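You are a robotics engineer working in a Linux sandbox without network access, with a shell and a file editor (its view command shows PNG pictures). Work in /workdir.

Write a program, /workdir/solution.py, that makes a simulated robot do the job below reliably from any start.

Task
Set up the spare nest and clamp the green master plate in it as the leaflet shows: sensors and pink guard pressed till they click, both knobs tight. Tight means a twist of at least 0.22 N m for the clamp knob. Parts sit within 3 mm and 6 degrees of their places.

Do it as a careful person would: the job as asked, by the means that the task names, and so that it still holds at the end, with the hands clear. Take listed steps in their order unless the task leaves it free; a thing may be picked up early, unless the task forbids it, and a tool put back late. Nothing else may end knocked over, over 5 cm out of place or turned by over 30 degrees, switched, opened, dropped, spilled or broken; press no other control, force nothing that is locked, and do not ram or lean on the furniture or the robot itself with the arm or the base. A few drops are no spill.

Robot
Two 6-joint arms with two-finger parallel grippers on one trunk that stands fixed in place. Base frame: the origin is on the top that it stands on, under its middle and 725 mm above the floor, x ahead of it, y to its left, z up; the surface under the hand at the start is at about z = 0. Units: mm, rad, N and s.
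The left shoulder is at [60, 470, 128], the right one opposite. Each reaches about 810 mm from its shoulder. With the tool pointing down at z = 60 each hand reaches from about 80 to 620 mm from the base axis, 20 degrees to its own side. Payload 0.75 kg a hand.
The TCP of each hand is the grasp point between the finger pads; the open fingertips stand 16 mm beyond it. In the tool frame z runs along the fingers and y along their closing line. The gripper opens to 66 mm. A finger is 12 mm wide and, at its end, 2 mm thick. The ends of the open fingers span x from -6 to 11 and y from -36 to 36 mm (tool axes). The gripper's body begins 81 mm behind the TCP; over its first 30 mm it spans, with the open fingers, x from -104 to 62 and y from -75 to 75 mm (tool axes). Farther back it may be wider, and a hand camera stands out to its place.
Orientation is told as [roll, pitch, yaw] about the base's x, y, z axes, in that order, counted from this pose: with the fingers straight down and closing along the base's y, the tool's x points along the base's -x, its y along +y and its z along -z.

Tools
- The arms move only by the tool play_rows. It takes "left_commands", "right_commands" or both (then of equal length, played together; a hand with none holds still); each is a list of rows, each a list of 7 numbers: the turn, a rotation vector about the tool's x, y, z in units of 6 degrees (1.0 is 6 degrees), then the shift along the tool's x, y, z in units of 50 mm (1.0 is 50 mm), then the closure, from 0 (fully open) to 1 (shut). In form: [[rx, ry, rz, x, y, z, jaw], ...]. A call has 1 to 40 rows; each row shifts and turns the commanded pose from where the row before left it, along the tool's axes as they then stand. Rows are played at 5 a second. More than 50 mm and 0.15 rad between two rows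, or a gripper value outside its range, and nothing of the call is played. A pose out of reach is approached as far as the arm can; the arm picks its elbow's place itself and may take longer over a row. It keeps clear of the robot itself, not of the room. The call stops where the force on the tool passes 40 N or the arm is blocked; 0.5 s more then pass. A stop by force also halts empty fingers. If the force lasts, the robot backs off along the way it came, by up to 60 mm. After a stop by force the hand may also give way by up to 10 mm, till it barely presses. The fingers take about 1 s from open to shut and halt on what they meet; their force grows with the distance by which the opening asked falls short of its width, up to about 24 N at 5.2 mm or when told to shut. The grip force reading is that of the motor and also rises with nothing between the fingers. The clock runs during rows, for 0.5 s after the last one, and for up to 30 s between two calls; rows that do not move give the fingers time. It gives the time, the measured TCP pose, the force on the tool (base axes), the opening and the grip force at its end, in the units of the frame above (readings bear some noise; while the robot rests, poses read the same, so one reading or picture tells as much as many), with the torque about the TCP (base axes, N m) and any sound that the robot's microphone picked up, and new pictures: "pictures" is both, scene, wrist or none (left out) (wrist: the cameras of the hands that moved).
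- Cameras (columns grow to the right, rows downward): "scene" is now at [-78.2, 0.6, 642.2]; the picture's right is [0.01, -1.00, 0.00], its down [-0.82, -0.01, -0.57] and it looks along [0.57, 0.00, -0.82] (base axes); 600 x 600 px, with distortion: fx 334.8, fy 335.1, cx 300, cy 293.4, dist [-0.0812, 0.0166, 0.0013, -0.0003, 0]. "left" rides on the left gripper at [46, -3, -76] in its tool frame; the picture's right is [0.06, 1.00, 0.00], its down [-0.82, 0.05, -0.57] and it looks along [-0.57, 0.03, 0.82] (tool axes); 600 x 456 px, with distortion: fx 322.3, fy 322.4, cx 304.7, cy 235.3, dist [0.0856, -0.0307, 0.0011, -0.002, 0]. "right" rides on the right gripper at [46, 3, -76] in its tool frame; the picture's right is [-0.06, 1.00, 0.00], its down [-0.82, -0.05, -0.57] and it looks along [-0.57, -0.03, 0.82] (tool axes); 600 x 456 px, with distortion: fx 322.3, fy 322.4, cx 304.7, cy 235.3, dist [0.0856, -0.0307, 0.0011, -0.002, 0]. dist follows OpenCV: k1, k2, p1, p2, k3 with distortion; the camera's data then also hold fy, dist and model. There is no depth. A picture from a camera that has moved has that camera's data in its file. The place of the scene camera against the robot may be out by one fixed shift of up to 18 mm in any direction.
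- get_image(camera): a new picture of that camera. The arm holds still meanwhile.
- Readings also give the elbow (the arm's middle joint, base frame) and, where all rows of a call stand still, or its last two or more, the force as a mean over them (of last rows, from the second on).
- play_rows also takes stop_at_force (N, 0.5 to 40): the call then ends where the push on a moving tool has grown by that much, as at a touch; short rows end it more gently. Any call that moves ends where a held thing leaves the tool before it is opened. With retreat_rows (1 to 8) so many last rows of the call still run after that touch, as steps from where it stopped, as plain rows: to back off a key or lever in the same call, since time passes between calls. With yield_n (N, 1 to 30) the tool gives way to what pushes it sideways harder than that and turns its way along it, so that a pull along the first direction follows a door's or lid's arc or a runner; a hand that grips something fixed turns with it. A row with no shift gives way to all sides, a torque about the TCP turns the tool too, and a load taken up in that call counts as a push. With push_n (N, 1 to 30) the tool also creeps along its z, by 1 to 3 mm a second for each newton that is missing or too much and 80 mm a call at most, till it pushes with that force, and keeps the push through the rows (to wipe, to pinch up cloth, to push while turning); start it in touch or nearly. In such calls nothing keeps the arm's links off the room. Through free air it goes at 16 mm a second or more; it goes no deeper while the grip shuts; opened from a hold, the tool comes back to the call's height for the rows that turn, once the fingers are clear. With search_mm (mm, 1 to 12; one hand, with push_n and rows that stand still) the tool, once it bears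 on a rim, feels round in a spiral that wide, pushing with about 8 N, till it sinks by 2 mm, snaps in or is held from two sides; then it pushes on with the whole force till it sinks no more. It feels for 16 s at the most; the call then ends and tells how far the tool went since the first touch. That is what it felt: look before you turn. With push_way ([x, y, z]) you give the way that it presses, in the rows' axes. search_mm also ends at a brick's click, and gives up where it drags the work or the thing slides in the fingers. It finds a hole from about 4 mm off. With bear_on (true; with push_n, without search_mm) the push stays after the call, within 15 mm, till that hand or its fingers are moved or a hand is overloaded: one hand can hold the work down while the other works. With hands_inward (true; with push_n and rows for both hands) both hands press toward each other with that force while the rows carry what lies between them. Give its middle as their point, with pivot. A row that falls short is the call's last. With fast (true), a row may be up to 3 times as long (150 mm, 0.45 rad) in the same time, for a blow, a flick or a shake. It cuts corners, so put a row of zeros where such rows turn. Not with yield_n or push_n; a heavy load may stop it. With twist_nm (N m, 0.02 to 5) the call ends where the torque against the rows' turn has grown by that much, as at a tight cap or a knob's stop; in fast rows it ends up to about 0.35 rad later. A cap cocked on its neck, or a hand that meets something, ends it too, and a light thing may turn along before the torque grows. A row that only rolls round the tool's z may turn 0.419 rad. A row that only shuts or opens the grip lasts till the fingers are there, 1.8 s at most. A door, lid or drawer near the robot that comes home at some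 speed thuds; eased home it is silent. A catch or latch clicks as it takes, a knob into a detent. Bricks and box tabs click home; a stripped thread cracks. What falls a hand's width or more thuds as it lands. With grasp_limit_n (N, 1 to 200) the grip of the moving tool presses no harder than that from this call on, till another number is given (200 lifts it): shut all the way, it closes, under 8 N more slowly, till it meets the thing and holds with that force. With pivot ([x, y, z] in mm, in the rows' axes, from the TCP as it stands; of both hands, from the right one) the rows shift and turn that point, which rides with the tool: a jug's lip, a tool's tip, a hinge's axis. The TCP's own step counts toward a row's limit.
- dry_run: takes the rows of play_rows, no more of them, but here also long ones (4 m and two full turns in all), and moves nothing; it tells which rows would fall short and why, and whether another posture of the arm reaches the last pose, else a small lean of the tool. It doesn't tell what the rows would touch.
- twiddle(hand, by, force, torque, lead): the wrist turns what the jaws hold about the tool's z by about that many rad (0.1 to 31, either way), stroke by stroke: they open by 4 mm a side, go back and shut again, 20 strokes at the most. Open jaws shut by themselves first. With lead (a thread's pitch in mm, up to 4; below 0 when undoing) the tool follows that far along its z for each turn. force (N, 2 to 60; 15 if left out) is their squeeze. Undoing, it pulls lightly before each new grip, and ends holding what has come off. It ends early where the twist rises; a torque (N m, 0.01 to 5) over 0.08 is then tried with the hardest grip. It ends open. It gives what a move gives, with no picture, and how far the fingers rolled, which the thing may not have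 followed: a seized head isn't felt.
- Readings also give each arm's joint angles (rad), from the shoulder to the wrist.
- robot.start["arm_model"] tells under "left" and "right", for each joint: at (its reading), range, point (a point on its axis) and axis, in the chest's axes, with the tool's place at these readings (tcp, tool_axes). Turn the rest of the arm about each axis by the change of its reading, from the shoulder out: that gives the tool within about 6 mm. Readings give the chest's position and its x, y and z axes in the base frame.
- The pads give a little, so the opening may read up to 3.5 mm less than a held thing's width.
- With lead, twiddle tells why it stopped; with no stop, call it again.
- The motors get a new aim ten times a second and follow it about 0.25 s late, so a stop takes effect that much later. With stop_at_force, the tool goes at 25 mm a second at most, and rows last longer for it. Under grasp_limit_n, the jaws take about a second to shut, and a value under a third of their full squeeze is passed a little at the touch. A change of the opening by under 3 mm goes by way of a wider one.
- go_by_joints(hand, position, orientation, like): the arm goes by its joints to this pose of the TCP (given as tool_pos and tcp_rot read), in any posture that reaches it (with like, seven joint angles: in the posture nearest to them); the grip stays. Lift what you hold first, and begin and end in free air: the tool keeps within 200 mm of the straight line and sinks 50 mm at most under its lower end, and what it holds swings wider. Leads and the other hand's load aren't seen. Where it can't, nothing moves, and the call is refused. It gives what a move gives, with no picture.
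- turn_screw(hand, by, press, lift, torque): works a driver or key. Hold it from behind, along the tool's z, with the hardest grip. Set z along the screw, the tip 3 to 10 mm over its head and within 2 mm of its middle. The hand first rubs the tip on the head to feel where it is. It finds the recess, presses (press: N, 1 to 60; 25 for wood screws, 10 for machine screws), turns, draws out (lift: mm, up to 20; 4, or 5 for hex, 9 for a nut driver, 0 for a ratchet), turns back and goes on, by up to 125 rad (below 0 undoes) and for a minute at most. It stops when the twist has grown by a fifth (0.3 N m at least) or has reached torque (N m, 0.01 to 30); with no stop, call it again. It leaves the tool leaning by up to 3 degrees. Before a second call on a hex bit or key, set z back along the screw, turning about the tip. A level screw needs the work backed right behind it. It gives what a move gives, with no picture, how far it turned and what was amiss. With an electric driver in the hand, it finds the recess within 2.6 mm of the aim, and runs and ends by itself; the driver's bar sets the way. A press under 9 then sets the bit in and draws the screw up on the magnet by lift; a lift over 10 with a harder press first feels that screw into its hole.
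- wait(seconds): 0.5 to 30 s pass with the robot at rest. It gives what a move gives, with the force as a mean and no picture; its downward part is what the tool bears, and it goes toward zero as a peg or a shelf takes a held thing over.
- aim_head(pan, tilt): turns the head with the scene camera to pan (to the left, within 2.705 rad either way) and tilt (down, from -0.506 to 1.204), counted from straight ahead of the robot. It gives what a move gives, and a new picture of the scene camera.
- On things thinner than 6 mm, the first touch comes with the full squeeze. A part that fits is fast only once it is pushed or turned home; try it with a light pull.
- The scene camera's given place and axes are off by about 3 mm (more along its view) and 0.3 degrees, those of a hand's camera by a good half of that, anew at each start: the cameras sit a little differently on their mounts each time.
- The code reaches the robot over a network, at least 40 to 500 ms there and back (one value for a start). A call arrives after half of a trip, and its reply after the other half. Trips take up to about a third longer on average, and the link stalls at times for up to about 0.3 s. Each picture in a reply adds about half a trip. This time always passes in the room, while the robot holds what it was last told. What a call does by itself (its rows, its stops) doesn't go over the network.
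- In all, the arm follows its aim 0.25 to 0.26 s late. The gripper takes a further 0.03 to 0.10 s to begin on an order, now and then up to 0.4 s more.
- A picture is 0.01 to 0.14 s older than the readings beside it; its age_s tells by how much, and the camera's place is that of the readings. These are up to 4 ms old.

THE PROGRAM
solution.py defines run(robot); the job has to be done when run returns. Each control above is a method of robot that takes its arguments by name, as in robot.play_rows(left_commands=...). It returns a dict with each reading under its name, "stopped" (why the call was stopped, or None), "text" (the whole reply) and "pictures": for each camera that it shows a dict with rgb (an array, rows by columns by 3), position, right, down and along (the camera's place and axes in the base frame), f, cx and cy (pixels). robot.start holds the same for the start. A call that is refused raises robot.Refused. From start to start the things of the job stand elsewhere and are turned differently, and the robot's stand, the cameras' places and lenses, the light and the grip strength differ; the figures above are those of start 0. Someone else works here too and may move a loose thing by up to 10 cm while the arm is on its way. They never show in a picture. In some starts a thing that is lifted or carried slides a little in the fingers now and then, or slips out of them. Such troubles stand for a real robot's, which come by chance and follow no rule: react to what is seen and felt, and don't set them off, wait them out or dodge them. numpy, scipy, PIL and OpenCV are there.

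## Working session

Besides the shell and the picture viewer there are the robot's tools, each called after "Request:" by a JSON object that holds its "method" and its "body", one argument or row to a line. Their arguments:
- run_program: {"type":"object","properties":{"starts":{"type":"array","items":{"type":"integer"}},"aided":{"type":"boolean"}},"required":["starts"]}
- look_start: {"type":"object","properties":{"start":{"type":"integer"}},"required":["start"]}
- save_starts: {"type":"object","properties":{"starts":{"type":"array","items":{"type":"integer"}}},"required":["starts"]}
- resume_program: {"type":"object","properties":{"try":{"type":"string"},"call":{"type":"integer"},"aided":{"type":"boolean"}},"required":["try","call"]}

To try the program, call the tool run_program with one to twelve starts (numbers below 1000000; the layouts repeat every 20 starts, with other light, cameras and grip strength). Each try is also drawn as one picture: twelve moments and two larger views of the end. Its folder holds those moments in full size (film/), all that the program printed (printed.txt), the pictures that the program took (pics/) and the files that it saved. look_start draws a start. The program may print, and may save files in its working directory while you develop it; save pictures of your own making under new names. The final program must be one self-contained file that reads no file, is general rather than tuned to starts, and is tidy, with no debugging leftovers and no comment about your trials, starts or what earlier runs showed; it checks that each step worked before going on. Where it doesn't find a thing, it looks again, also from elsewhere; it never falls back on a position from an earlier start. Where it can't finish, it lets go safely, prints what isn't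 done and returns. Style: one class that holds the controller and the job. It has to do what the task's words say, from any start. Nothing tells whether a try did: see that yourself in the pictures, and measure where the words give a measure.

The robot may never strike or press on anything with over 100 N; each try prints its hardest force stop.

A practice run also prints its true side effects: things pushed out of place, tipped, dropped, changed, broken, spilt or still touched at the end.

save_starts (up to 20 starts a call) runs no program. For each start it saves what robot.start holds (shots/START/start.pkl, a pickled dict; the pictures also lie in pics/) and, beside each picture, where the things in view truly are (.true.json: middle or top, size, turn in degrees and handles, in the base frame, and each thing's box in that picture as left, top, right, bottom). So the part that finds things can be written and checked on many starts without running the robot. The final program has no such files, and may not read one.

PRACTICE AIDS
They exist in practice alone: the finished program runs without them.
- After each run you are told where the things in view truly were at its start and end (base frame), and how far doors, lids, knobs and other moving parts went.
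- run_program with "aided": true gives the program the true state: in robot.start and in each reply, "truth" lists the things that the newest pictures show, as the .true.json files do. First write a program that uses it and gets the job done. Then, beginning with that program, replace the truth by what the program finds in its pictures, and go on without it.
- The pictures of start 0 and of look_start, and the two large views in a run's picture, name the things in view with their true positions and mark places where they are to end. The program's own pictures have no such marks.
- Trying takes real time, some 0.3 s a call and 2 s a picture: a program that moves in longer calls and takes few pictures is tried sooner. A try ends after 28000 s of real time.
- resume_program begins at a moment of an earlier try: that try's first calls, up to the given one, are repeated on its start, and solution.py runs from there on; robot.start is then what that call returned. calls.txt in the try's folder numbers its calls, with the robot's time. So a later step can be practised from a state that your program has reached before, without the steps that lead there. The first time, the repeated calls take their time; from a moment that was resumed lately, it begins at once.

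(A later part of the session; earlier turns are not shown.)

```bash
cd /workdir; cat src/m_job.py
```

```text
class NestJob:
    """Drives both arms through the leaflet's steps."""

    def __init__(self, robot):
        self.robot = robot
        self.clicks = 0
        self.arms = {hand: self.new_arm(hand) for hand in HANDS}
        self.take_readings(robot.start)
        for arm in self.arms.values():
            arm.aim = arm.q + np.mean(dead_band(arm.q), 0)
        self.nest = None
        self.scene_pose = None
        self.furniture = []
        self.parts = []

    def new_arm(self, hand):
        start = self.robot.start
        shoulder = np.add(start["chest position"], start["arm_model"][hand]["point"][1])
        mount = inverse(tool_reading(start, hand)) @ camera_pose(start["pictures"][hand])
        return SimpleNamespace(shoulder=shoulder, mount=mount, errors=np.zeros(18), sightings=[], jaw=0.0, held=None)

    # ------------------------------------------------------------------------ readings

    def take_readings(self, reply):
        for hand, arm in self.arms.items():
            arm.q = joints_for(arm.shoulder, tool_reading(reply, hand))
            arm.opening = reply[hand + "_grip_width"]
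        self.clicks += any(sound in str(reply.get("heard")) for sound in ("snap", "click"))

    def tool(self, hand, q=None):
        """Where the tool truly is at these joint readings (by default the present ones)."""
        arm = self.arms[hand]
        return true_tool(arm.shoulder, arm.errors, arm.q if q is None else q)

    def joints(self, hand, tool):
        """The joint readings at which the tool is truly at this pose."""
        arm = self.arms[hand]
        q = joints_for(arm.shoulder + arm.errors[9:12], tool)
        return q - joint_errors(arm.errors, q)

    def reaches(self, hand, tool, margin=0.0):
        q = self.joints(hand, tool)
        return bool(((q > JOINT_LOW + margin) & (q < JOINT_HIGH - margin)).all())

    def look(self, hand):
        arm = self.arms[hand]
        tool = self.tool(hand)
        view = view_of(self.robot.get_image(camera=hand)["pictures"][hand], tool @ nudged(arm.mount, arm.errors[12:]))
        mask_fingers(view, tool, arm.opening)
        return view

    def things(self, *but):
        """All that stands in the room, as far as it is known."""
        standing = [part for part in self.parts if not any(part is arm.held for arm in self.arms.values())]
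        return [thing for thing in self.furniture + standing if not any(thing is other for other in but)]

    # ------------------------------------------------------------------------ moving

    def play(self, hand, aims, rest=1, **options):
        """Commands these joint aims, one a row, and then holds still for some rows."""
        arm = self.arms[hand]
        rows, pose = [], arm_frames(arm.shoulder, arm.aim)[2]
        for aim in aims:
            target = arm_frames(arm.shoulder, aim)[2]
            step = difference(target, pose)
            count = int(max(np.linalg.norm(step[:3]) / 48, np.linalg.norm(step[3:]) / 0.145)) + 1
            for _ in range(count):
                turning, shifting = (step[3:] / count) @ pose[:3, :3], (step[:3] / count) @ pose[:3, :3]
                rows.append([*map(float, turning / np.radians(6)), *map(float, shifting / 50), arm.jaw])
                pose = nudged(pose, step / count)
            arm.aim = aim
        rows += [[0.0] * 6 + [arm.jaw]] * rest
        for first in range(0, len(rows), 40):
            reply = self.robot.play_rows(**{hand + "_commands": rows[first:first + 40]}, **options)
            self.take_readings(reply)
            if reply["stopped"]:
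                arm.aim = arm.q + np.mean(dead_band(arm.q), 0)
                break
        return reply

    def leading(self, hand, route):
        """Aims that lead each joint through the route by as much as its friction holds it back."""
        arm = self.arms[hand]
        aims, reached, lead = [], arm.q, arm.aim - arm.q
        for target in route:
            backwards, forwards = dead_band(target)
            moves = np.abs(target - reached) > SMALLEST_MOVE
            lead = np.where(moves, np.where(target > reached, forwards, backwards), np.clip(lead, backwards, forwards))
            reached = np.where(moves, target, reached)
            aims.append(target + lead)
        return aims

    def follow(self, hand, route, exact=False, in_touch=False):
        """Moves along these joint readings.

        The robot's solver stops up to a millimetre short of a row. In an exact move a slight
        rocking of the wrist keeps it working.
        """
        arm = self.arms[hand]
        aims = np.array(self.leading(hand, [*route, route[-1]]))
        if exact:
            aims[-2::-2, 5] += 0.028
        reply = self.play(hand, aims, rest=0)
        if reply["stopped"]:
            raise RuntimeError(f"the {hand} arm was stopped: {reply['stopped']}")
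        if not in_touch:
            arm.aim = arm.q + np.clip(arm.aim - arm.q, *dead_band(arm.q))
        return reply

    def paced(self, hand, corners, pace):
        """Joint readings along a polyline, pace mm a row at most, easing in and out."""
        dense = np.concatenate([np.linspace(a, b, 8, endpoint=False) for a, b in zip(corners, corners[1:])] + [corners[-1:]])
        tools = [self.tool(hand, q) for q in dense]
        steps = np.array([difference(b, a) for a, b in zip(tools, tools[1:])])
        lengths = np.maximum(np.linalg.norm(steps[:, :3], axis=1), 300 * np.linalg.norm(steps[:, 3:], axis=1))
        along = np.r_[0, np.cumsum(lengths + 1e-9)]
        count = int(along[-1] / pace) + 3
        speeds = np.minimum(np.minimum(np.arange(count), np.arange(count)[::-1]) + 0.5, 2.5)
        return np.array([np.interp(np.cumsum(speeds) / speeds.sum() * along[-1], along, joint) for joint in dense.T]).T

    def straight(self, hand, goal):
        """Joint readings along the straight line from the tool to the goal."""
        start = self.tool(hand)
        step = difference(goal, start)
        shares = np.linspace(0, 1, int(np.linalg.norm(step[:3]) / 12) + 2)[1:]
        return [self.arms[hand].q] + [np.clip(self.joints(hand, nudged(start, share * step)), JOINT_LOW - 0.12, JOINT_HIGH + 0.06)
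                                      for share in shares]

    def glide(self, hand, goal, pace=14):
        self.follow(hand, self.paced(hand, self.straight(hand, goal), pace), exact=True)

    def raised(self, hand, q, lift):
        """The joint readings with the tool higher, and drawn in as far as the reach demands."""
        tool = shift(z=lift) @ self.tool(hand, q)
        wrist = tool[:3, 3] - HAND_LENGTH * tool[:3, 2] - self.arms[hand].shoulder
        excess = max(np.hypot(*wrist[:2]) - np.sqrt(max(588 ** 2 - wrist[2] ** 2, 0)), 0)
        return np.clip(self.joints(hand, shift(*-excess * unit(wrist[:2])) @ tool), JOINT_LOW, JOINT_HIGH) if lift else q

    def travel(self, hand, goal, pace=38):
        """Goes to the goal by the lowest route that keeps well clear of everything."""
        arm = self.arms[hand]
        ends = arm.q, np.clip(self.joints(hand, goal), JOINT_LOW - 0.1, JOINT_HIGH + 0.05)
        points = np.r_[finger_points(arm.opening), BODY_POINTS]
        if arm.held:
            points = np.r_[points, carry(arm.grip, surface_points(arm.held.shape))]
        relief = relief_of(self.things())
        options = []
        for lifts in sorted(((a, b) for a in (0, 25, 50, 90, 160) for b in (0, 25, 50, 90, 160)), key=sum):
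            tops = [self.raised(hand, q, lift) for q, lift in zip(ends, lifts)]
            tools = np.array([self.tool(hand, q) for q in np.linspace(*tops, int(np.abs(tops[1] - tops[0]).max() / 0.035) + 2)])
            risk = sum(weight * np.clip(margin - headroom(heights, tools, points), 0, 25).sum()
                       for heights, margin, weight in ((relief.wide, 15, 1), (relief.near, 8, 5)))
            options.append((risk + 0.05 * sum(lifts), tops))
            if risk == 0:
                break
        self.follow(hand, self.paced(hand, [ends[0], *min(options, key=lambda option: option[0])[1], ends[1]], pace))

    def miss(self, hand, goal, point, q=None):
        """The step that a point (in tool axes) still lacks to its place at the tool's goal."""
        return difference(goal @ shift(*point), self.tool(hand, q) @ shift(*point))

    def closing_in(self, hand, goal, point, used=(0, 1, 3, 4, 5), start=None):
        """The joint readings that bring the point to its goal by the used joints alone."""
        q, used = np.array(self.arms[hand].q if start is None else start), list(used)
        weights = np.array([1, 1, 1 in used, 15, 15, 100])
        for _ in range(2):
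            error = self.miss(hand, goal, point, q)
            slopes = np.array([error - self.miss(hand, goal, point, q + 1e-3 * np.eye(6)[joint]) for joint in used]).T / 1e-3
            q[used] += np.linalg.lstsq(slopes * weights[:, None], error * weights, rcond=None)[0]
        return q

    def settle(self, hand, goal, point, tolerance=0.5, height_tolerance=2.5):
        """Brings a point over its goal. The elbow, which sticks and slips the most, is kept still."""
        for _ in range(3):
            error = self.miss(hand, goal, point)
            off_height = abs(error[2]) > height_tolerance
            if not off_height and np.hypot(*error[:2]) < tolerance and abs(error[5]) < 0.012:
                break
            target = self.closing_in(hand, goal, point, [0, 3, 4, 5] + [1] * int(off_height))
            self.follow(hand, np.linspace(self.arms[hand].q, target, 3 + int(abs(error[2]) / 4))[1:], exact=True)

    def approach(self, hand, goal, point, height, tolerance=0.5):
        """Brings the point straight over its goal, with the elbow already bent as the goal needs it."""
        start = self.closing_in(hand, shift(z=height + 6) @ goal, point, start=self.joints(hand, goal))
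        self.glide(hand, self.tool(hand, start))
        self.settle(hand, shift(z=height) @ goal, point, tolerance, height / 2)

    def sink(self, hand, goal, point, stir=0.0, turns=2.5):
        """Lowers the point slowly to its goal; if something stops it, the soft arm bears on that.

        With stir, the point circles in a spiral that wide over the last millimetres, to find a hole.
        """
        drop, end = -self.miss(hand, goal, point)[2], self.closing_in(hand, goal, point)
        wrist = 0, 3, 4, 5
        probes = [(goal, wrist), (shift(x=1) @ goal, wrist), (shift(y=1) @ goal, wrist), (shift(z=1) @ goal, (1, *wrist))]
        base, *ways = (self.closing_in(hand, probe, point, used, end) for probe, used in probes)
        last = min(drop, STIR_DEPTH) * bool(stir)
        steps = [(0, 0, height) for height in np.linspace(drop, last, 3 + int(abs(drop - last) / 2.5))[1:]]
        for share in np.linspace(0, 1, int(8 * turns) + 1)[1:] if stir else ():
            radius, angle = stir * (0.25 + 0.75 * share), 2 * np.pi * turns * share
            steps.append((radius * np.cos(angle), radius * np.sin(angle), last * (1 - share)))
        route = end + np.array(steps + [(0, 0, 0)] * bool(stir)) @ (np.array(ways) - base)
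        return self.follow(hand, route, exact=True, in_touch=True)

    def set_opening(self, hand, opening, **options):
        self.arms[hand].jaw = float(np.clip(1 - opening / FULL_OPENING, 0, 1))
        return self.play(hand, [], **options)

    def park(self, hand):
        shoulder = self.arms[hand].shoulder
        goal = reaching(shoulder, shoulder + [250, 0, 190], lean=0.1)
        if np.abs(self.joints(hand, goal) - self.arms[hand].q).max() > 0.15:
            self.travel(hand, goal)

    # ------------------------------------------------------------------------ calibration

    def find_nest(self):
        """Finds the nest in the scene picture, and levels that camera on it."""
        picture = self.robot.get_image(camera="scene")["pictures"]["scene"]
        view = view_of(picture, camera_pose(picture))
        pose = shift(400, 0, 0)
        edges = outline(view, NEST, pose)
        pose = best_poses(view, edges, poses_around(pose, pose[:3, 3], span(88, 8), span(144, 8), 0, 0, 0, span(0.3, 0.06)), 3)[0]
        pose = best_poses(view, edges, poses_around(pose, pose[:3, 3], span(10, 2), span(6, 2), span(16, 8), 0, 0, span(0.04, 0.02)), 1.2)[0]
        fit = fit_shape([view], NEST, pose @ shift(z=-pose[2, 3]), [30, 30, 12, 0.006, 0.006, 0.1], pose[:3, 3], start=pose, reaches=(3, 2, 1.5, 1.5))
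        level = shift(*fit.pose[:2, 3]) @ turn(z=heading(fit.pose))
        self.scene_pose = level @ inverse(fit.pose) @ view.pose
        self.nest = SimpleNamespace(kind="nest", shape=NEST, pose=level)
        self.furniture = [self.nest]

    def centre_camera(self, hand, views):
        """Finds the hand camera's seat from where it sees the open fingers."""
        arm = self.arms[hand]
        views = [seen_from(view, arm.mount, free=np.ones_like(view.free)) for view in views]
        fit = best_fit(views, fingertips_shape(arm.opening), np.eye(4), [2, 2, 2] + [1e-4] * 3, np.zeros(3), (),
                       (span(5, 0.5), span(4, 0.5), span(6, 1), 0, 0, 0), count=8)
        self.note('fingers', hand, fit)
        if fit.share > 0.6:
            arm.mount = inverse(fit.pose) @ arm.mount

    def sight_nest(self, hand, view, doubt):
        """Measures the hand camera's pose on the nest; doubt is the angle by which it may be out."""
        eye, things = view.pose[:3, 3], self.things(self.nest)
        edges = outline(view, NEST, self.nest.pose, things)
        turns = [span(doubt, doubt / 7)] * 3
        starts = best_poses(view, edges, poses_around(self.nest.pose, self.tool(hand)[:3, 3], 0, 0, 0, *turns), 1 + 22 * doubt, 4)
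        reaches = [reach for reach in (16, 10, 6) if reach < 3 + 100 * doubt] + [4, 3, 2, 1.5]
        fit = max((fit_shape([view], NEST, self.nest.pose, [30] * 3 + [0.15] * 3, eye, things, start, reaches) for start in starts),
                  key=lambda trial: trial.count)
        self.note('sight', hand, view, fit)
        if fit.share > 0.55 and fit.count > 80:
            arm = self.arms[hand]
            arm.sightings.append((arm.q, self.nest.pose @ inverse(fit.pose) @ view.pose))
            self.fit_errors(arm)

    @staticmethod
    def fit_errors(arm):
        to_tool = inverse(arm.mount)

        def misses(scaled):
            errors = scaled * ERROR_SPREAD
            seat = nudged(arm.mount, errors[12:]) @ to_tool
            steps = [difference(true_tool(arm.shoulder, errors, q) @ seat, camera @ to_tool) for q, camera in arm.sightings]
            return np.r_[np.ravel(steps / np.array([0.6] * 3 + [0.003] * 3)), scaled]

        arm.errors = least_squares(misses, arm.errors / ERROR_SPREAD, loss="soft_l1", f_scale=2.5).x * ERROR_SPREAD

    def calibrate(self, hand):
        arm = self.arms[hand]
        toward = unit((self.nest.pose[:3, 3] - arm.shoulder) * [1, 1, 0])
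        inward = np.sign(arm.shoulder[1])
        views = []
        for back, aside, height, lean, roll in CALIBRATION_VIEWS:
            point = self.nest.pose[:3, 3] - back * toward + aside * inward * np.cross(UP, toward) + height * UP
            goal = reaching(arm.shoulder, point, lean, roll * inward)
            if self.reaches(hand, goal):
                self.travel(hand, goal)
                views.append(self.look(hand))
                self.sight_nest(hand, views[-1], (0.15, 0.06, 0.03)[min(len(arm.sightings), 2)])
        if len(arm.sightings) < 3:
            raise RuntimeError(f"the {hand} camera did not recognise the nest")
        self.centre_camera(hand, views)
        self.fit_errors(arm)
        self.park(hand)

    def note(self, *args):
        pass
```

```bash
cd /workdir; cat src/n_handle.py
```

```text
    # ------------------------------------------------------------------------ planning

    def strain(self, hand, tools):
        """How awkward each tool pose is for the arm; infinite where it cannot work."""
        shoulder = self.arms[hand].shoulder + self.arms[hand].errors[9:12]
        q, above = joints_for(shoulder, tools), joints_for(shoulder - APPROACH * UP, tools)
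        reached = ((np.minimum(q, above) > JOINT_LOW) & (np.maximum(q, above) < JOINT_HIGH)).all(-1)
        lean = np.arccos(np.clip(-tools[:, 2, 2], -1, 1))
        cost = (2.5 * lean ** 2 + 8 * tools[:, 2, 1] ** 2 + 4 * np.maximum(1.0 - q[:, 2], 0) ** 2
                + 0.03 * q[:, 5] ** 2 + 0.3 * q[:, 3] ** 2)
        return np.where(reached, cost, np.inf)

    @staticmethod
    def crowding(relief, tools, widths):
        """A cost for things near the gripper at each pose; infinite where it would hit one."""
        room = headroom(relief.near, tools, BODY_POINTS)
        cost = np.where(room > 5, np.clip(1 - room / 25, 0, 1), np.inf)
        for width in set(widths):
            chosen = np.flatnonzero((widths == width) & (room > 5))
            open_fingers = finger_points(min(width + FINGER_PLAY, FULL_OPENING))
            touching = headroom(relief.close, tools[chosen], np.r_[open_fingers, finger_points(width + 4)]) < -0.6
            cost[chosen] += (np.where(touching, np.inf, 0) + 0.6 * (headroom(relief.near, tools[chosen], open_fingers) < -0.6)
                             + 0.4 * (headroom(relief.wide, tools[chosen], BODY_POINTS) < 12))
        return cost

    def grasp_costs(self, kind, poses, relief):
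        """The cost of each grasp at each pose, by (pose, symmetry, grasp, hand)."""
        tools = (poses[:, None] @ kind.symmetries)[:, :, None] @ np.array([grasp.tool for grasp in kind.grasps])
        chosen = np.nonzero((tools[..., 2, 2] < -np.cos(1.1)) & (np.abs(tools[..., 2, 1]) < 0.3))
        costs = np.full((*tools.shape[:3], len(HANDS)), np.inf)
        strains = np.stack([self.strain(hand, tools[chosen]) for hand in HANDS], -1)
        reached = np.isfinite(strains).any(1)
        chosen = tuple(index[reached] for index in chosen)
        widths, own_costs = np.array([(grasp.width, grasp.cost) for grasp in kind.grasps])[chosen[2]].T
        costs[chosen] = strains[reached] + (self.crowding(relief, tools[chosen], widths) + own_costs / 2)[:, None]
        return costs

    def free_spots(self, relief):
        """Roomy spots on the bench: between the arms, and in front of each."""
        room = RELIEF_CELL * cv2.distanceTransform((relief.close <= 0).astype(np.uint8), cv2.DIST_L2, 3)
        spots = []
        for low, high in (((110, -90), (240, 90)), ((200, -480), (440, -140)), ((110, -330), (260, -90)), ((110, 90), (260, 300))):
            grid = np.stack(np.meshgrid(*(np.arange(a, b + 1, 10.0) for a, b in zip(low, high))), -1).reshape(-1, 2)
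            free = sample(room, (grid - RELIEF_CORNER) / RELIEF_CELL)
            best = np.argmax(np.minimum(free, 110) - 0.1 * np.linalg.norm(grid - grid.mean(0), axis=1))
            spots.append((grid[best], free[best]))
        return spots

    def plan(self, part, seat, spare_seats=()):
        """The first leg of the easiest way to get the part to its seat, by way of rests if need be."""
        kind, relief = KINDS[part.kind], relief_of(self.things(part))
        places = [(part.pose, np.inf, False), (seat, 0.0, True)] + [(pose, REGRASP_COST, True) for pose in spare_seats]
        for spot, free in self.free_spots(relief):
            for rest, cost in kind.rests:
                radius = np.linalg.norm(carry(rest, kind.shape.hull)[:, :2], axis=1).max()
                yaws = [0] if kind.is_round and abs(rest[2, 2]) > 0.9 else np.arange(12) * np.pi / (12 if kind.spins == 2 else 6)
                if free > radius + 12:
                    places += [(shift(*spot) @ turn(z=yaw) @ rest, REGRASP_COST + cost, False) for yaw in yaws]
        poses, fees, is_seat = (np.array(column) for column in zip(*places))
        costs = self.grasp_costs(kind, poses, relief)
        taking = costs.min(1).reshape(len(poses), -1)
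        setting = taking * np.where(is_seat, 2.0, 1.0)[:, None]
        setting[1, np.repeat([grasp.tool[2, 2] ** 2 < np.cos(kind.seat_lean) ** 2 for grasp in kind.grasps], len(HANDS))] = np.inf
        to_go = np.where(np.arange(len(poses)) == 1, 0.0, np.inf)
        for _ in range(4):
            onward = setting + (fees + to_go)[:, None]
            to_go = (taking + onward.min(0)).min(1)
            to_go[1] = 0
        choice = np.argmin(taking[0] + onward.min(0))
        place, (grasp, hand) = np.argmin(onward[:, choice]), divmod(choice, len(HANDS))
        start, goal = (poses[index] @ kind.symmetries[np.argmin(costs[index, :, grasp, hand])] for index in (0, place))
        return SimpleNamespace(cost=to_go[0], part=part, hand=HANDS[hand], grasp=kind.grasps[grasp], start=start, goal=goal,
                               is_seat=is_seat[place], is_last=place == 1)

    # ------------------------------------------------------------------------ measuring

    def around(self, point, *but):
        """The things that could hide something at this point."""
        held = [SimpleNamespace(shape=arm.held.shape, pose=self.tool(hand) @ arm.grip) for hand, arm in self.arms.items() if arm.held]
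        near = [thing for thing in self.things(*but) if distance(thing.shape, carry(inverse(thing.pose), point)) < 120]
        return held + near

    def measure(self, view, part, reach):
        """Refits a standing part that lies within reach of where it is thought to be."""
        kind = KINDS[part.kind]
        middle = carry(part.pose, kind.middle)
        turns = 0 if kind.is_round else span(0.02 * reach, 0.05)
        shifts = span(reach, max(reach / 12, 0.7))
        spread = [20, 20, 1.0, 0.004, 0.004, 0.001 if kind.is_round else 0.3]
        fit = best_fit([view], part.shape, part.pose, spread, middle, self.around(middle, part), (shifts, shifts, 0, 0, 0, turns))
        self.note('measure', view, part, fit)
        return fit

    def measure_held(self, hand, view):
        """Refits the held part, which can slide and pitch between the pads."""
        arm = self.arms[hand]
        in_tool = seen_from(view, inverse(self.tool(hand)) @ view.pose)
        spread, ranges = [1.0, 0.2, 1.0, 0.004, 0.03, 0.004], (span(6, 1), 0, span(8, 1), 0, span(0.3, 0.03), 0)
        if arm.held.kind == "plate":
            spread, ranges = [1.0, 0.5, 1.0, 0.03, 0.03, 0.05], (0, 0, span(3, 1), span(0.12, 0.02), span(0.12, 0.02), span(0.16, 0.02))
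        fit = best_fit([in_tool], arm.held.shape, arm.grip, spread, PADS, (), ranges)
        if np.abs(fit.step / spread).max() > 2:
            fit = fit_shape([in_tool], arm.held.shape, fit.pose, spread, PADS)
        self.note('held', in_tool, arm.held, fit)
        if fit.share > 0.4:
            arm.grip = fit.pose

    def seen_seat(self, view, seat):
        """Where the seat is by this view's measure of the nest or, for the guard, of the plate."""
        bearer = next((part for part in self.parts if part.kind == "plate"), None) if seat.kind == "guard" else self.nest
        point, shifts = seat.pose[:3, 3], span(5, 1)
        fit = best_fit([view], bearer.shape, bearer.pose, [1.5] * 3 + [0.004] * 3, point, self.around(point, bearer),
                       (shifts, shifts, shifts, 0, 0, 0), count=2)
        self.note('nest', view, bearer, fit)
        return fit.pose @ inverse(bearer.pose) if fit.share > 0.5 and fit.count > 25 else np.eye(4)

    # ------------------------------------------------------------------------ handling

    def take(self, plan):
        part, hand, arm = plan.part, plan.hand, self.arms[plan.hand]
        part.pose = plan.start
        arm.jaw = 0.0
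        self.travel(hand, shift(z=APPROACH) @ part.pose @ plan.grasp.tool)
        part.pose = self.measure(self.look(hand), part, 15).pose
        arm.jaw = 1 - min((plan.grasp.width + FINGER_PLAY) / FULL_OPENING, 1)
        goal = part.pose @ plan.grasp.tool
        self.approach(hand, goal, PADS, 8, 1.5)
        self.sink(hand, goal, PADS)
        self.settle(hand, goal, PADS, 1.5, 1.6)
        self.note('pre', hand, self.miss(hand, goal, PADS))
        self.set_opening(hand, 0, rest=2)
        slid = difference(inverse(self.tool(hand) @ shift(*PADS)) @ goal @ shift(*PADS), np.eye(4)) * [1, 0, 1, 0, 1, 0]
        arm.held, arm.grip = part, nudged(shift(*PADS), slid) @ inverse(plan.grasp.tool @ shift(*PADS))
        self.lift(hand)
        self.measure_held(hand, self.look(hand))

    def lift(self, hand, height=APPROACH):
        self.glide(hand, shift(z=height) @ self.tool(hand), pace=20)

    def foot(self, hand):
        """The middle of the held part's lower end, in tool axes."""
        arm = self.arms[hand]
        ends = carry(arm.grip, [[0, 0, 0], 2 * KINDS[arm.held.kind].middle])
        return ends[np.argmin(carry(self.tool(hand), ends)[:, 2])]

    def press(self, hand, force, rows=5, **options):
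        """Lets the tool creep straight down till it pushes with this force."""
        arm = self.arms[hand]
        reply = self.play(hand, [], rest=rows, push_n=force, push_way=(-self.tool(hand)[2, :3]).tolist(), **options)
        arm.aim = arm.q + np.mean(dead_band(arm.q), 0)
        return reply

    def release(self, hand):
        arm = self.arms[hand]
        arm.held.pose = self.tool(hand) @ arm.grip
        self.set_opening(hand, arm.opening + FINGER_PLAY, rest=2)
        arm.held = None
        self.lift(hand)

    def set_down(self, hand, goal):
        arm = self.arms[hand]
        tool = goal @ inverse(arm.grip)
        point = carry(arm.grip, KINDS[arm.held.kind].middle)
        self.travel(hand, shift(z=35) @ tool)
        self.glide(hand, shift(z=9) @ tool)
        self.sink(hand, shift(z=-3) @ tool, point)
        part = arm.held
        self.release(hand)
        part.pose = goal

    # ------------------------------------------------------------------------ seating

    def insert(self, hand, seat, goal):
        """Feels the held part into its seat; goal is the seat's pose as this grip needs it."""
        arm, mouth = self.arms[hand], KINDS[seat.kind].mouth
        self.travel(hand, shift(z=mouth + 36) @ goal @ inverse(arm.grip))
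        for attempt in range(5):
            view = self.look(hand)
            self.measure_held(hand, view)
            tool, foot = self.seen_seat(view, seat) @ goal @ inverse(arm.grip), self.foot(hand)
            self.approach(hand, shift(z=mouth) @ tool, foot, 5, 0.8)
            self.note('at', 'above', hand, tool, foot)
            self.sink(hand, shift(z=mouth - 6) @ tool, foot, stir=2 + 0.5 * attempt)
            self.note('at', 'stirred', hand, tool, foot)
            if -self.miss(hand, tool, foot)[2] < mouth - 2.5 and self.push_home(hand, tool, foot):
                return
            self.lift(hand, mouth + 32 + self.miss(hand, tool, foot)[2])
        raise RuntimeError(f"the {seat.kind} did not go into its seat")

    def push_home(self, hand, tool, foot):
        """Lowers a part that has entered its seat as far as it goes; tells whether that is all the way."""
        stalls = 0
        while stalls < 2:
            height = -self.miss(hand, tool, foot)[2]
            if height > 30 and not stalls:
                self.sink(hand, shift(z=height - 16) @ tool, foot, stir=1.0, turns=1)
            else:
                self.sink(hand, shift(z=max(height - 14, -3)) @ tool, foot, stir=1.0 + stalls, turns=1 + stalls)
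            self.note('at', 'pushed', hand, tool, foot)
            lower = -self.miss(hand, tool, foot)[2]
            if lower < 2.0:
                return True
            stalls += lower > height - 5
        return False
```

```bash
cd /workdir; cat dev/aid.py exp/e11.py dev/rec.py dev/util.py mk.sh
```

```text
import os
NAMES = {'nest pin': 'pin', 'guide post': 'post', 'long rest block': 'long block', 'medium rest block': 'medium block', 'short rest block': 'short block',
         'clamp pillar': 'pillar', 'clamp finger': 'finger', 'brass collar': 'collar', 'orange sensor': 'sensor', 'clamp knob': 'knob'}
def dbg_draw(view, shape, pose, name, text=''):
    P = project(view, carry(pose, outline(view, shape, pose)[:, 0]))
    im = np.ascontiguousarray(view.rgb[..., ::-1]).astype('u1')
    if len(P) == 0: P = np.array([[300., 228.]])
    c = (P.min(0)+P.max(0))/2; r = max(np.ptp(P, axis=0).max()/2+22, 40); k = 170/r; o = c-r
    im = cv2.warpAffine(im, np.array([[k, 0, -o[0]*k], [0, k, -o[1]*k]]), (340, 340), flags=cv2.INTER_LINEAR)
    for u in P: cv2.circle(im, tuple(np.round((u-o)*k*8).astype(int)), 5, (0, 255, 0), -1, cv2.LINE_AA, 3)
    im = np.ascontiguousarray(im[::-1, ::-1]); cv2.putText(im, name+' '+text, (4, 14), 0, .45, (0, 255, 255), 1, cv2.LINE_AA)
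    cv2.imwrite(f'dbg_{name}.jpg', im)
class Exp(NestJob):
    def log(self, *a):
        print(self.robot.n, *a, file=open('notes.txt', 'a'))
    def look(self, hand):
        v = NestJob.look(self, hand); a = self.arms[hand]
        import pickle
        pickle.dump((self.robot.n, hand, v.pose, self.tool(hand), a.opening, self.nest.pose, [(p.kind, p.pose) for p in self.parts], a.held and (a.held.kind, a.grip)), open('looks.pkl', 'ab'))
        return v
    def note(self, what, *a):
        if what in ('measure', 'held', 'nest'):
            view, part, fit = a
            self.log(what, part.kind, 'share %.2f n %d' % (fit.share, fit.count), 'step', fit.step[:3], np.degrees(fit.step[3:]))
            dbg_draw(view, part.shape, fit.pose, '%03d_%s' % (self.robot.n, what), '%.2f' % fit.share)
        elif what == 'pre': self.log(what, a[1][:3], np.degrees(a[1][3:]))
        elif what == 'at':
            d = -self.miss(*a[1:]); self.log('  ', a[0], d[:3], np.degrees(d[3:]))
        elif what == 'fingers': self.log(what, a[0], a[1].share, a[1].step[:3])
    def begin(j, hands=HANDS):
        j.furniture = [SimpleNamespace(kind='bench', shape=box(2000, 2000, 100), pose=np.eye(4))]
        for h in HANDS: j.park(h)
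        j.find_nest()
        for h in hands: j.calibrate(h)
        off = j.nest.pose[:3, 3]-[400, 50, 0]
        T = {(t['name'], tuple(t['centre'])): t for t in j.robot.start['truth']}
        for t in T.values():
            if t['name'] in NAMES:
                k = NAMES[t['name']]
                j.parts.append(SimpleNamespace(kind=k, shape=SHAPES[k], pose=shift(t['centre'][0]+off[0], t['centre'][1]+off[1], t['foot_top_z'][0])@turn(z=np.radians(t['yaw']))))
        for k, p in (('sensor', (392, -332)), ('knob', (157, 56)), ('knob', (144, -7)), ('guard', (149, -353))):
            if not any(np.hypot(*(q.pose[:2, 3]-off[:2]-p)) < 20 for q in j.parts): j.parts.append(SimpleNamespace(kind=k, shape=SHAPES[k], pose=shift(*(off+[*p, 0]))))
        j.parts.append(SimpleNamespace(kind='plate', shape=SHAPES['plate'], pose=shift(*(off+[415, 380, 40]))))
        j.steps = [[SimpleNamespace(kind=k, pose=j.nest.pose@p, part=None) for k, p in step] for step in leaflet_steps()]
        j.furniture += [SimpleNamespace(kind='wall', shape=box(100, 2000, 900), pose=shift(800, 0, 0)),
                        SimpleNamespace(kind='leaflet', shape=joined(*[box(200-12*i, 430, 18*i+18, x=100+6*i) for i in range(15)]), pose=shift(567, 45, 0)),
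                        SimpleNamespace(kind='pole', shape=turned([(60, 0), (60, 40), (40, 40), (40, 600)]), pose=shift(*off)),
                        SimpleNamespace(kind='rails', shape=box(200, 160, 36), pose=shift(410, 370, 0)),
                        SimpleNamespace(kind='rack', shape=box(125, 238, 15), pose=shift(510, -285, 0))]
        j.furniture += [SimpleNamespace(kind='base', shape=turned([(135, 0), (135, 30), (80, 30), (80, 150)]), pose=shift(60, y, 0)) for y in (-470, 470)]
    def say(j, tag, hand, goal, reply=None):
        a = j.arms[hand]; d = -j.miss(hand, goal@inverse(a.grip), j.foot(hand))
        txt = '' if reply is None else ' | '.join(l for l in reply['text'].split('\n') if not l.startswith(('left', 'right', 'chest', 'head', 'time')))
        j.log(tag, d[:3], np.degrees(d[3:]), 'q3 %.2f lead2 %.0f' % (a.q[2], 1e3*(a.aim-a.q)[1]), txt); return d
    def fetch(j, kind, seat, spare=(), skip=()):
        while True:
            plan = min((j.plan(p, seat, spare) for p in j.parts if p.kind == kind and not any(p is s for s in skip)), key=lambda p: p.cost)
            j.log('plan', kind, plan.hand, '%.2f' % plan.cost, 'lean %.0f' % np.degrees(np.arccos(abs(plan.grasp.tool[2, 2]))), 'w', plan.grasp.width, plan.start[:3, 3], plan.goal[:3, 3], plan.is_last)
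            j.park(OTHER[plan.hand]); j.take(plan)
            if plan.is_seat: return plan
            j.set_down(plan.hand, plan.goal)
    def orbit(j, hand, point, views):
        for back, height, lean, roll, aside in views:
            sh = j.arms[hand].shoulder; toward = unit((point-sh)*[1, 1, 0])
            j.arms[hand].jaw = 0.
            j.travel(hand, reaching(sh, point-back*toward+height*UP+aside*np.cross(UP, toward), lean, roll)); j.look(hand)

def run(robot):
    which = int(os.environ.get('WHICH') or os.getcwd().split('start')[-1])//20
    j = Exp(robot); j.begin(('right',) if which in (0, 3, 4) else HANDS)
    done = []
    def txt(r): return ' | '.join(l for l in r['text'].split('\n') if not l.startswith(('left', 'chest', 'head', 'time', 'right_el', 'right_joint ')))
    def hover(h, seat, goal):
        view = j.look(h); j.measure_held(h, view)
        return j.seen_seat(view, seat)@goal@inverse(j.arms[h].grip), j.foot(h)
    def tried(step, n, offs=()):
        seat = j.steps[step][n]
        try:
            plan = j.fetch(seat.kind, seat.pose, skip=done); h = plan.hand; a = j.arms[h]; mouth = KINDS[seat.kind].mouth
            if offs or seat.kind == 'knob': j.travel(h, shift(z=mouth+36)@plan.goal@inverse(a.grip))
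            for off in offs:
                tool, foot = hover(h, seat, plan.goal); t = shift(*off)@tool
                j.approach(h, shift(z=mouth)@t, foot, 5, 0.8); j.note('at', f'TRIAL {off}', h, tool, foot)
                j.sink(h, shift(z=mouth-6)@t, foot, stir=2.5); j.note('at', 'stirred', h, tool, foot)
                j.lift(h, mouth+32+j.miss(h, tool, foot)[2])
            if seat.kind == 'knob':
                tool, foot = hover(h, seat, plan.goal)
                j.approach(h, shift(z=mouth)@tool, foot, 5, 0.5); j.note('at', 'above', h, tool, foot)
                j.sink(h, shift(z=mouth-5)@tool, foot); j.note('at', 'sunk', h, tool, foot); j.look(h)
                for by in (3, 10, 31, 31):
                    q = a.q; r = robot.twiddle(hand=h, by=by, force=15, torque=0.3, lead=1.25); j.take_readings(r); a.aim = a.aim+a.q-q
                    j.note('at', 'twiddled', h, tool, foot); j.log(txt(r)); j.log([t for t in robot.get_image(camera=h)['truth'] if 'knob' in t['name']])
                a.jaw = 1-a.opening/66
            else: j.insert(h, seat, plan.goal)
            if seat.kind in ('sensor', 'guard'):
                tool, foot = plan.goal@inverse(a.grip), j.foot(h); j.note('at', 'before', h, tool, foot)
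                r = j.press(h, 12, 8); j.note('at', 'pressed', h, tool, foot); j.log(r.get('heard'))
            j.release(h); plan.part.pose = plan.goal; j.measure(j.look(h), plan.part, 3); done.append(plan.part)
        except RuntimeError as e:
            j.log('FAILED', e)
            for h, a in j.arms.items():
                if a.held: j.parts = [p for p in j.parts if p is not a.held]; a.held = None; j.set_opening(h, 66)
    O = [(2, 0), (0, 2), (-2, 0), (0, -2), (2.2, 2.2), (-2.2, -2.2)]
    if which == 0:
        for s in (4, 6, 7, 8): tried(s, 0)
    if which == 1:
        for s, n in ((1, 0), (1, 1), (1, 2), (2, 0), (2, 1), (2, 2), (5, 0), (9, 0)): tried(s, n)
    if which == 2:
        for n in (1, 0): tried(1, n, O)
    if which == 3:
        for s, n in ((0, 1), (2, 1), (3, 1)): tried(s, n, O)
    if which == 4:
        for s in (4, 6, 7): tried(s, 0, O[:5])
        tried(8, 0)
    for h in HANDS: j.park(h)
    robot.get_image(camera='scene')


import pickle as _pickle, time as _time, traceback as _tb
np.set_printoptions(precision=2, suppress=True, linewidth=220)
class _Rec:
    def __init__(s, robot):
        s._r = robot; s.start = robot.start; s.Refused = robot.Refused; s.n = 0; s.last = robot.start
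        s._f = open('calls.pkl', 'wb'); s._put('start', {}, robot.start)
    def _put(s, name, k, o):
        if isinstance(o, dict):
            o = dict(o); o['pictures'] = {c: {**p, 'rgb': cv2.imencode('.png', np.asarray(p['rgb']))[1] if name == 'start' else None} for c, p in (o.get('pictures') or {}).items()}
        _pickle.dump((name, k, o), s._f); s._f.flush()
    def __getattr__(s, name):
        def call(**k):
            s.n += 1
            try: o = getattr(s._r, name)(**k)
            except s.Refused as e:
                s._put(name, k, str(e)); raise
            s._put(name, k, o); s.last = {**s.last, **o}; return o
        return call
_run = run
def run(robot):
    _run(robot if 'replay' in vars(type(robot)) else _Rec(robot))
import sys,glob,pickle,json,os,time
open('/tmp/all_src.py','w').write(''.join(open(f).read() for f in sorted(glob.glob('/workdir/src/[a-z]_*.py')))); exec(compile(open('/tmp/all_src.py').read(),'/tmp/all_src.py','exec'))
sys.path.insert(0,'/workdir/lib')
np.set_printoptions(precision=2,suppress=True,linewidth=220)
def start(i): return pickle.load(open(f'/workdir/shots/{i}/start.pkl','rb'))
def truth(i):
    T={}
    for cam in ['scene','left','right']:
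        for t in json.load(open(f'/workdir/shots/{i}/pics/000_{cam}.true.json'))['things']: T[(t['name'],tuple(t['centre']))]=t
    return list(T.values())
def tile(ims,cols,f='/workdir/tmp/a.png'):
    h=max(i.shape[0] for i in ims);w=max(i.shape[1] for i in ims)
    ims=[cv2.copyMakeBorder(i,0,h-i.shape[0],0,w-i.shape[1],0) for i in ims]; ims+=[ims[0]*0]*((-len(ims))%cols)
    cv2.imwrite(f,np.vstack([np.hstack(ims[i:i+cols]) for i in range(0,len(ims),cols)]))
def draw(view,items,scale=1,crop=None,pad=25):
    im=np.ascontiguousarray(view.rgb[...,::-1]).astype('u1'); o=np.zeros(2)
    if crop is not None:
        c=project(view,crop[0]); r=crop[1]; o=np.round(c-r)
        im=cv2.warpAffine(im,np.array([[scale,0,-o[0]*scale],[0,scale,-o[1]*scale]],float),(int(2*r*scale),)*2,flags=cv2.INTER_CUBIC)
    elif scale!=1: im=cv2.warpAffine(im,np.array([[scale,0,0],[0,scale,0]],float),(int(im.shape[1]*scale),int(im.shape[0]*scale)),flags=cv2.INTER_LINEAR)
    for k,(shape,pose) in enumerate(items):
        e=outline(view,shape,pose)
        for u in project(view,carry(pose,e[:,0])): cv2.circle(im,tuple(np.round((u-o)*scale*8).astype(int)),6,[(0,255,0),(0,255,255),(255,0,255)][k%3],-1,cv2.LINE_AA,3)
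    return np.ascontiguousarray(im[::-1,::-1]) if view.rgb.shape[0]<600 else im
def label(im,t): return cv2.putText(im,str(t),(4,14),0,.45,(0,255,255),1,cv2.LINE_AA)
def calls(d):
    f=open(d+'/calls.pkl','rb'); L=[]
    while True:
        try: L.append(pickle.load(f))
        except Exception: break
    files={c:[x for x in sorted(glob.glob(f'{d}/pics/*_{c}.png'),key=lambda x:int(x.split('/')[-1].split('_')[0])) if '/000_' not in x] for c in ('left','right','scene')}
    for n,a,o in L[1:]:
        if isinstance(o,dict):
            for c,p in o['pictures'].items(): p['file']=files[c].pop(0) if files[c] else None
    return L
def pic(L,n):
    while not L[n][2]["pictures"]: n-=1
    (c,p),=L[n][2]['pictures'].items(); im=cv2.imread(p['file'])
    return label(np.ascontiguousarray(im if c=='scene' else im[::-1,::-1]),n)
class Done(BaseException): pass
class Replay:
    replay=1
    class Refused(Exception): pass
    def __init__(s,d,upto=10**9,strict=True):
        s.d=d; s.L=calls(d); s.n=0; s.start=s.L[0][2]; s.upto=upto; s.last=s.start; s.strict=strict
        for p in s.start['pictures'].values(): p['rgb']=cv2.imdecode(p['rgb'],1)
    def __getattr__(s,name):
        def call(**k):
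            s.n+=1
            if s.n>=len(s.L) or s.n>s.upto: raise Done()
            n,a,o=s.L[s.n]
            if n!=name: print('diverged at',s.n,n,name); raise Done()
            if isinstance(o,str): raise s.Refused(o)
            for c,p in o['pictures'].items(): p['rgb']=cv2.imread(p['file'])[...,::-1]
            s.last={**s.last,**o}
            return o
        return call
class Fake:
    """ideal arms, start pictures only: for catching errors before a run"""
    replay=1
    class Refused(Exception): pass
    def __init__(s,i):
        s.start=start(i); s.n=0; s.T={h:tool_reading(s.start,h) for h in HANDS}; s.o=dict(s.start); s.last=s.start; s.rows=0
        s.start['truth']=truth(i); s.Q={}
    def get_image(s,camera): s.n+=1; return {'pictures':{camera:s.start['pictures'][camera]},'truth':s.start['truth']}
    def twiddle(s,**k): return s.play_rows()
    def play_rows(s,**k):
        s.n+=1
        for h in HANDS:
            for r in k.get(h+'_commands',[]):
                s.rows+=1; s.T[h]=s.T[h]@shift(*np.array(r[3:6])*50)@turn(*np.array(r[:3])*np.radians(6)); s.o[h+'_grip_width']=66*(1-r[6])
            sh=np.array([60,470 if h=='left' else -470,128.]); c=joints_for(sh,s.T[h]); b,f=dead_band(c); s.Q[h]=q=np.clip(s.Q.get(h,c),c-f,c-b); T=arm_frames(sh,q)[2]
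            s.o[h+'_tool_pos']=T[:3,3].tolist(); s.o[h+'_tcp_rot']=Rotation.from_matrix((T@TOOL_DOWN)[:3,:3]).as_euler('xyz').tolist()
        return dict(s.o)
#!/bin/sh
# usage: mk.sh [exp file]  -> dev build with recorder
cd /workdir; cat src/[a-z]_*.py "$@" dev/rec.py > solution.py; python -m py_compile solution.py
```

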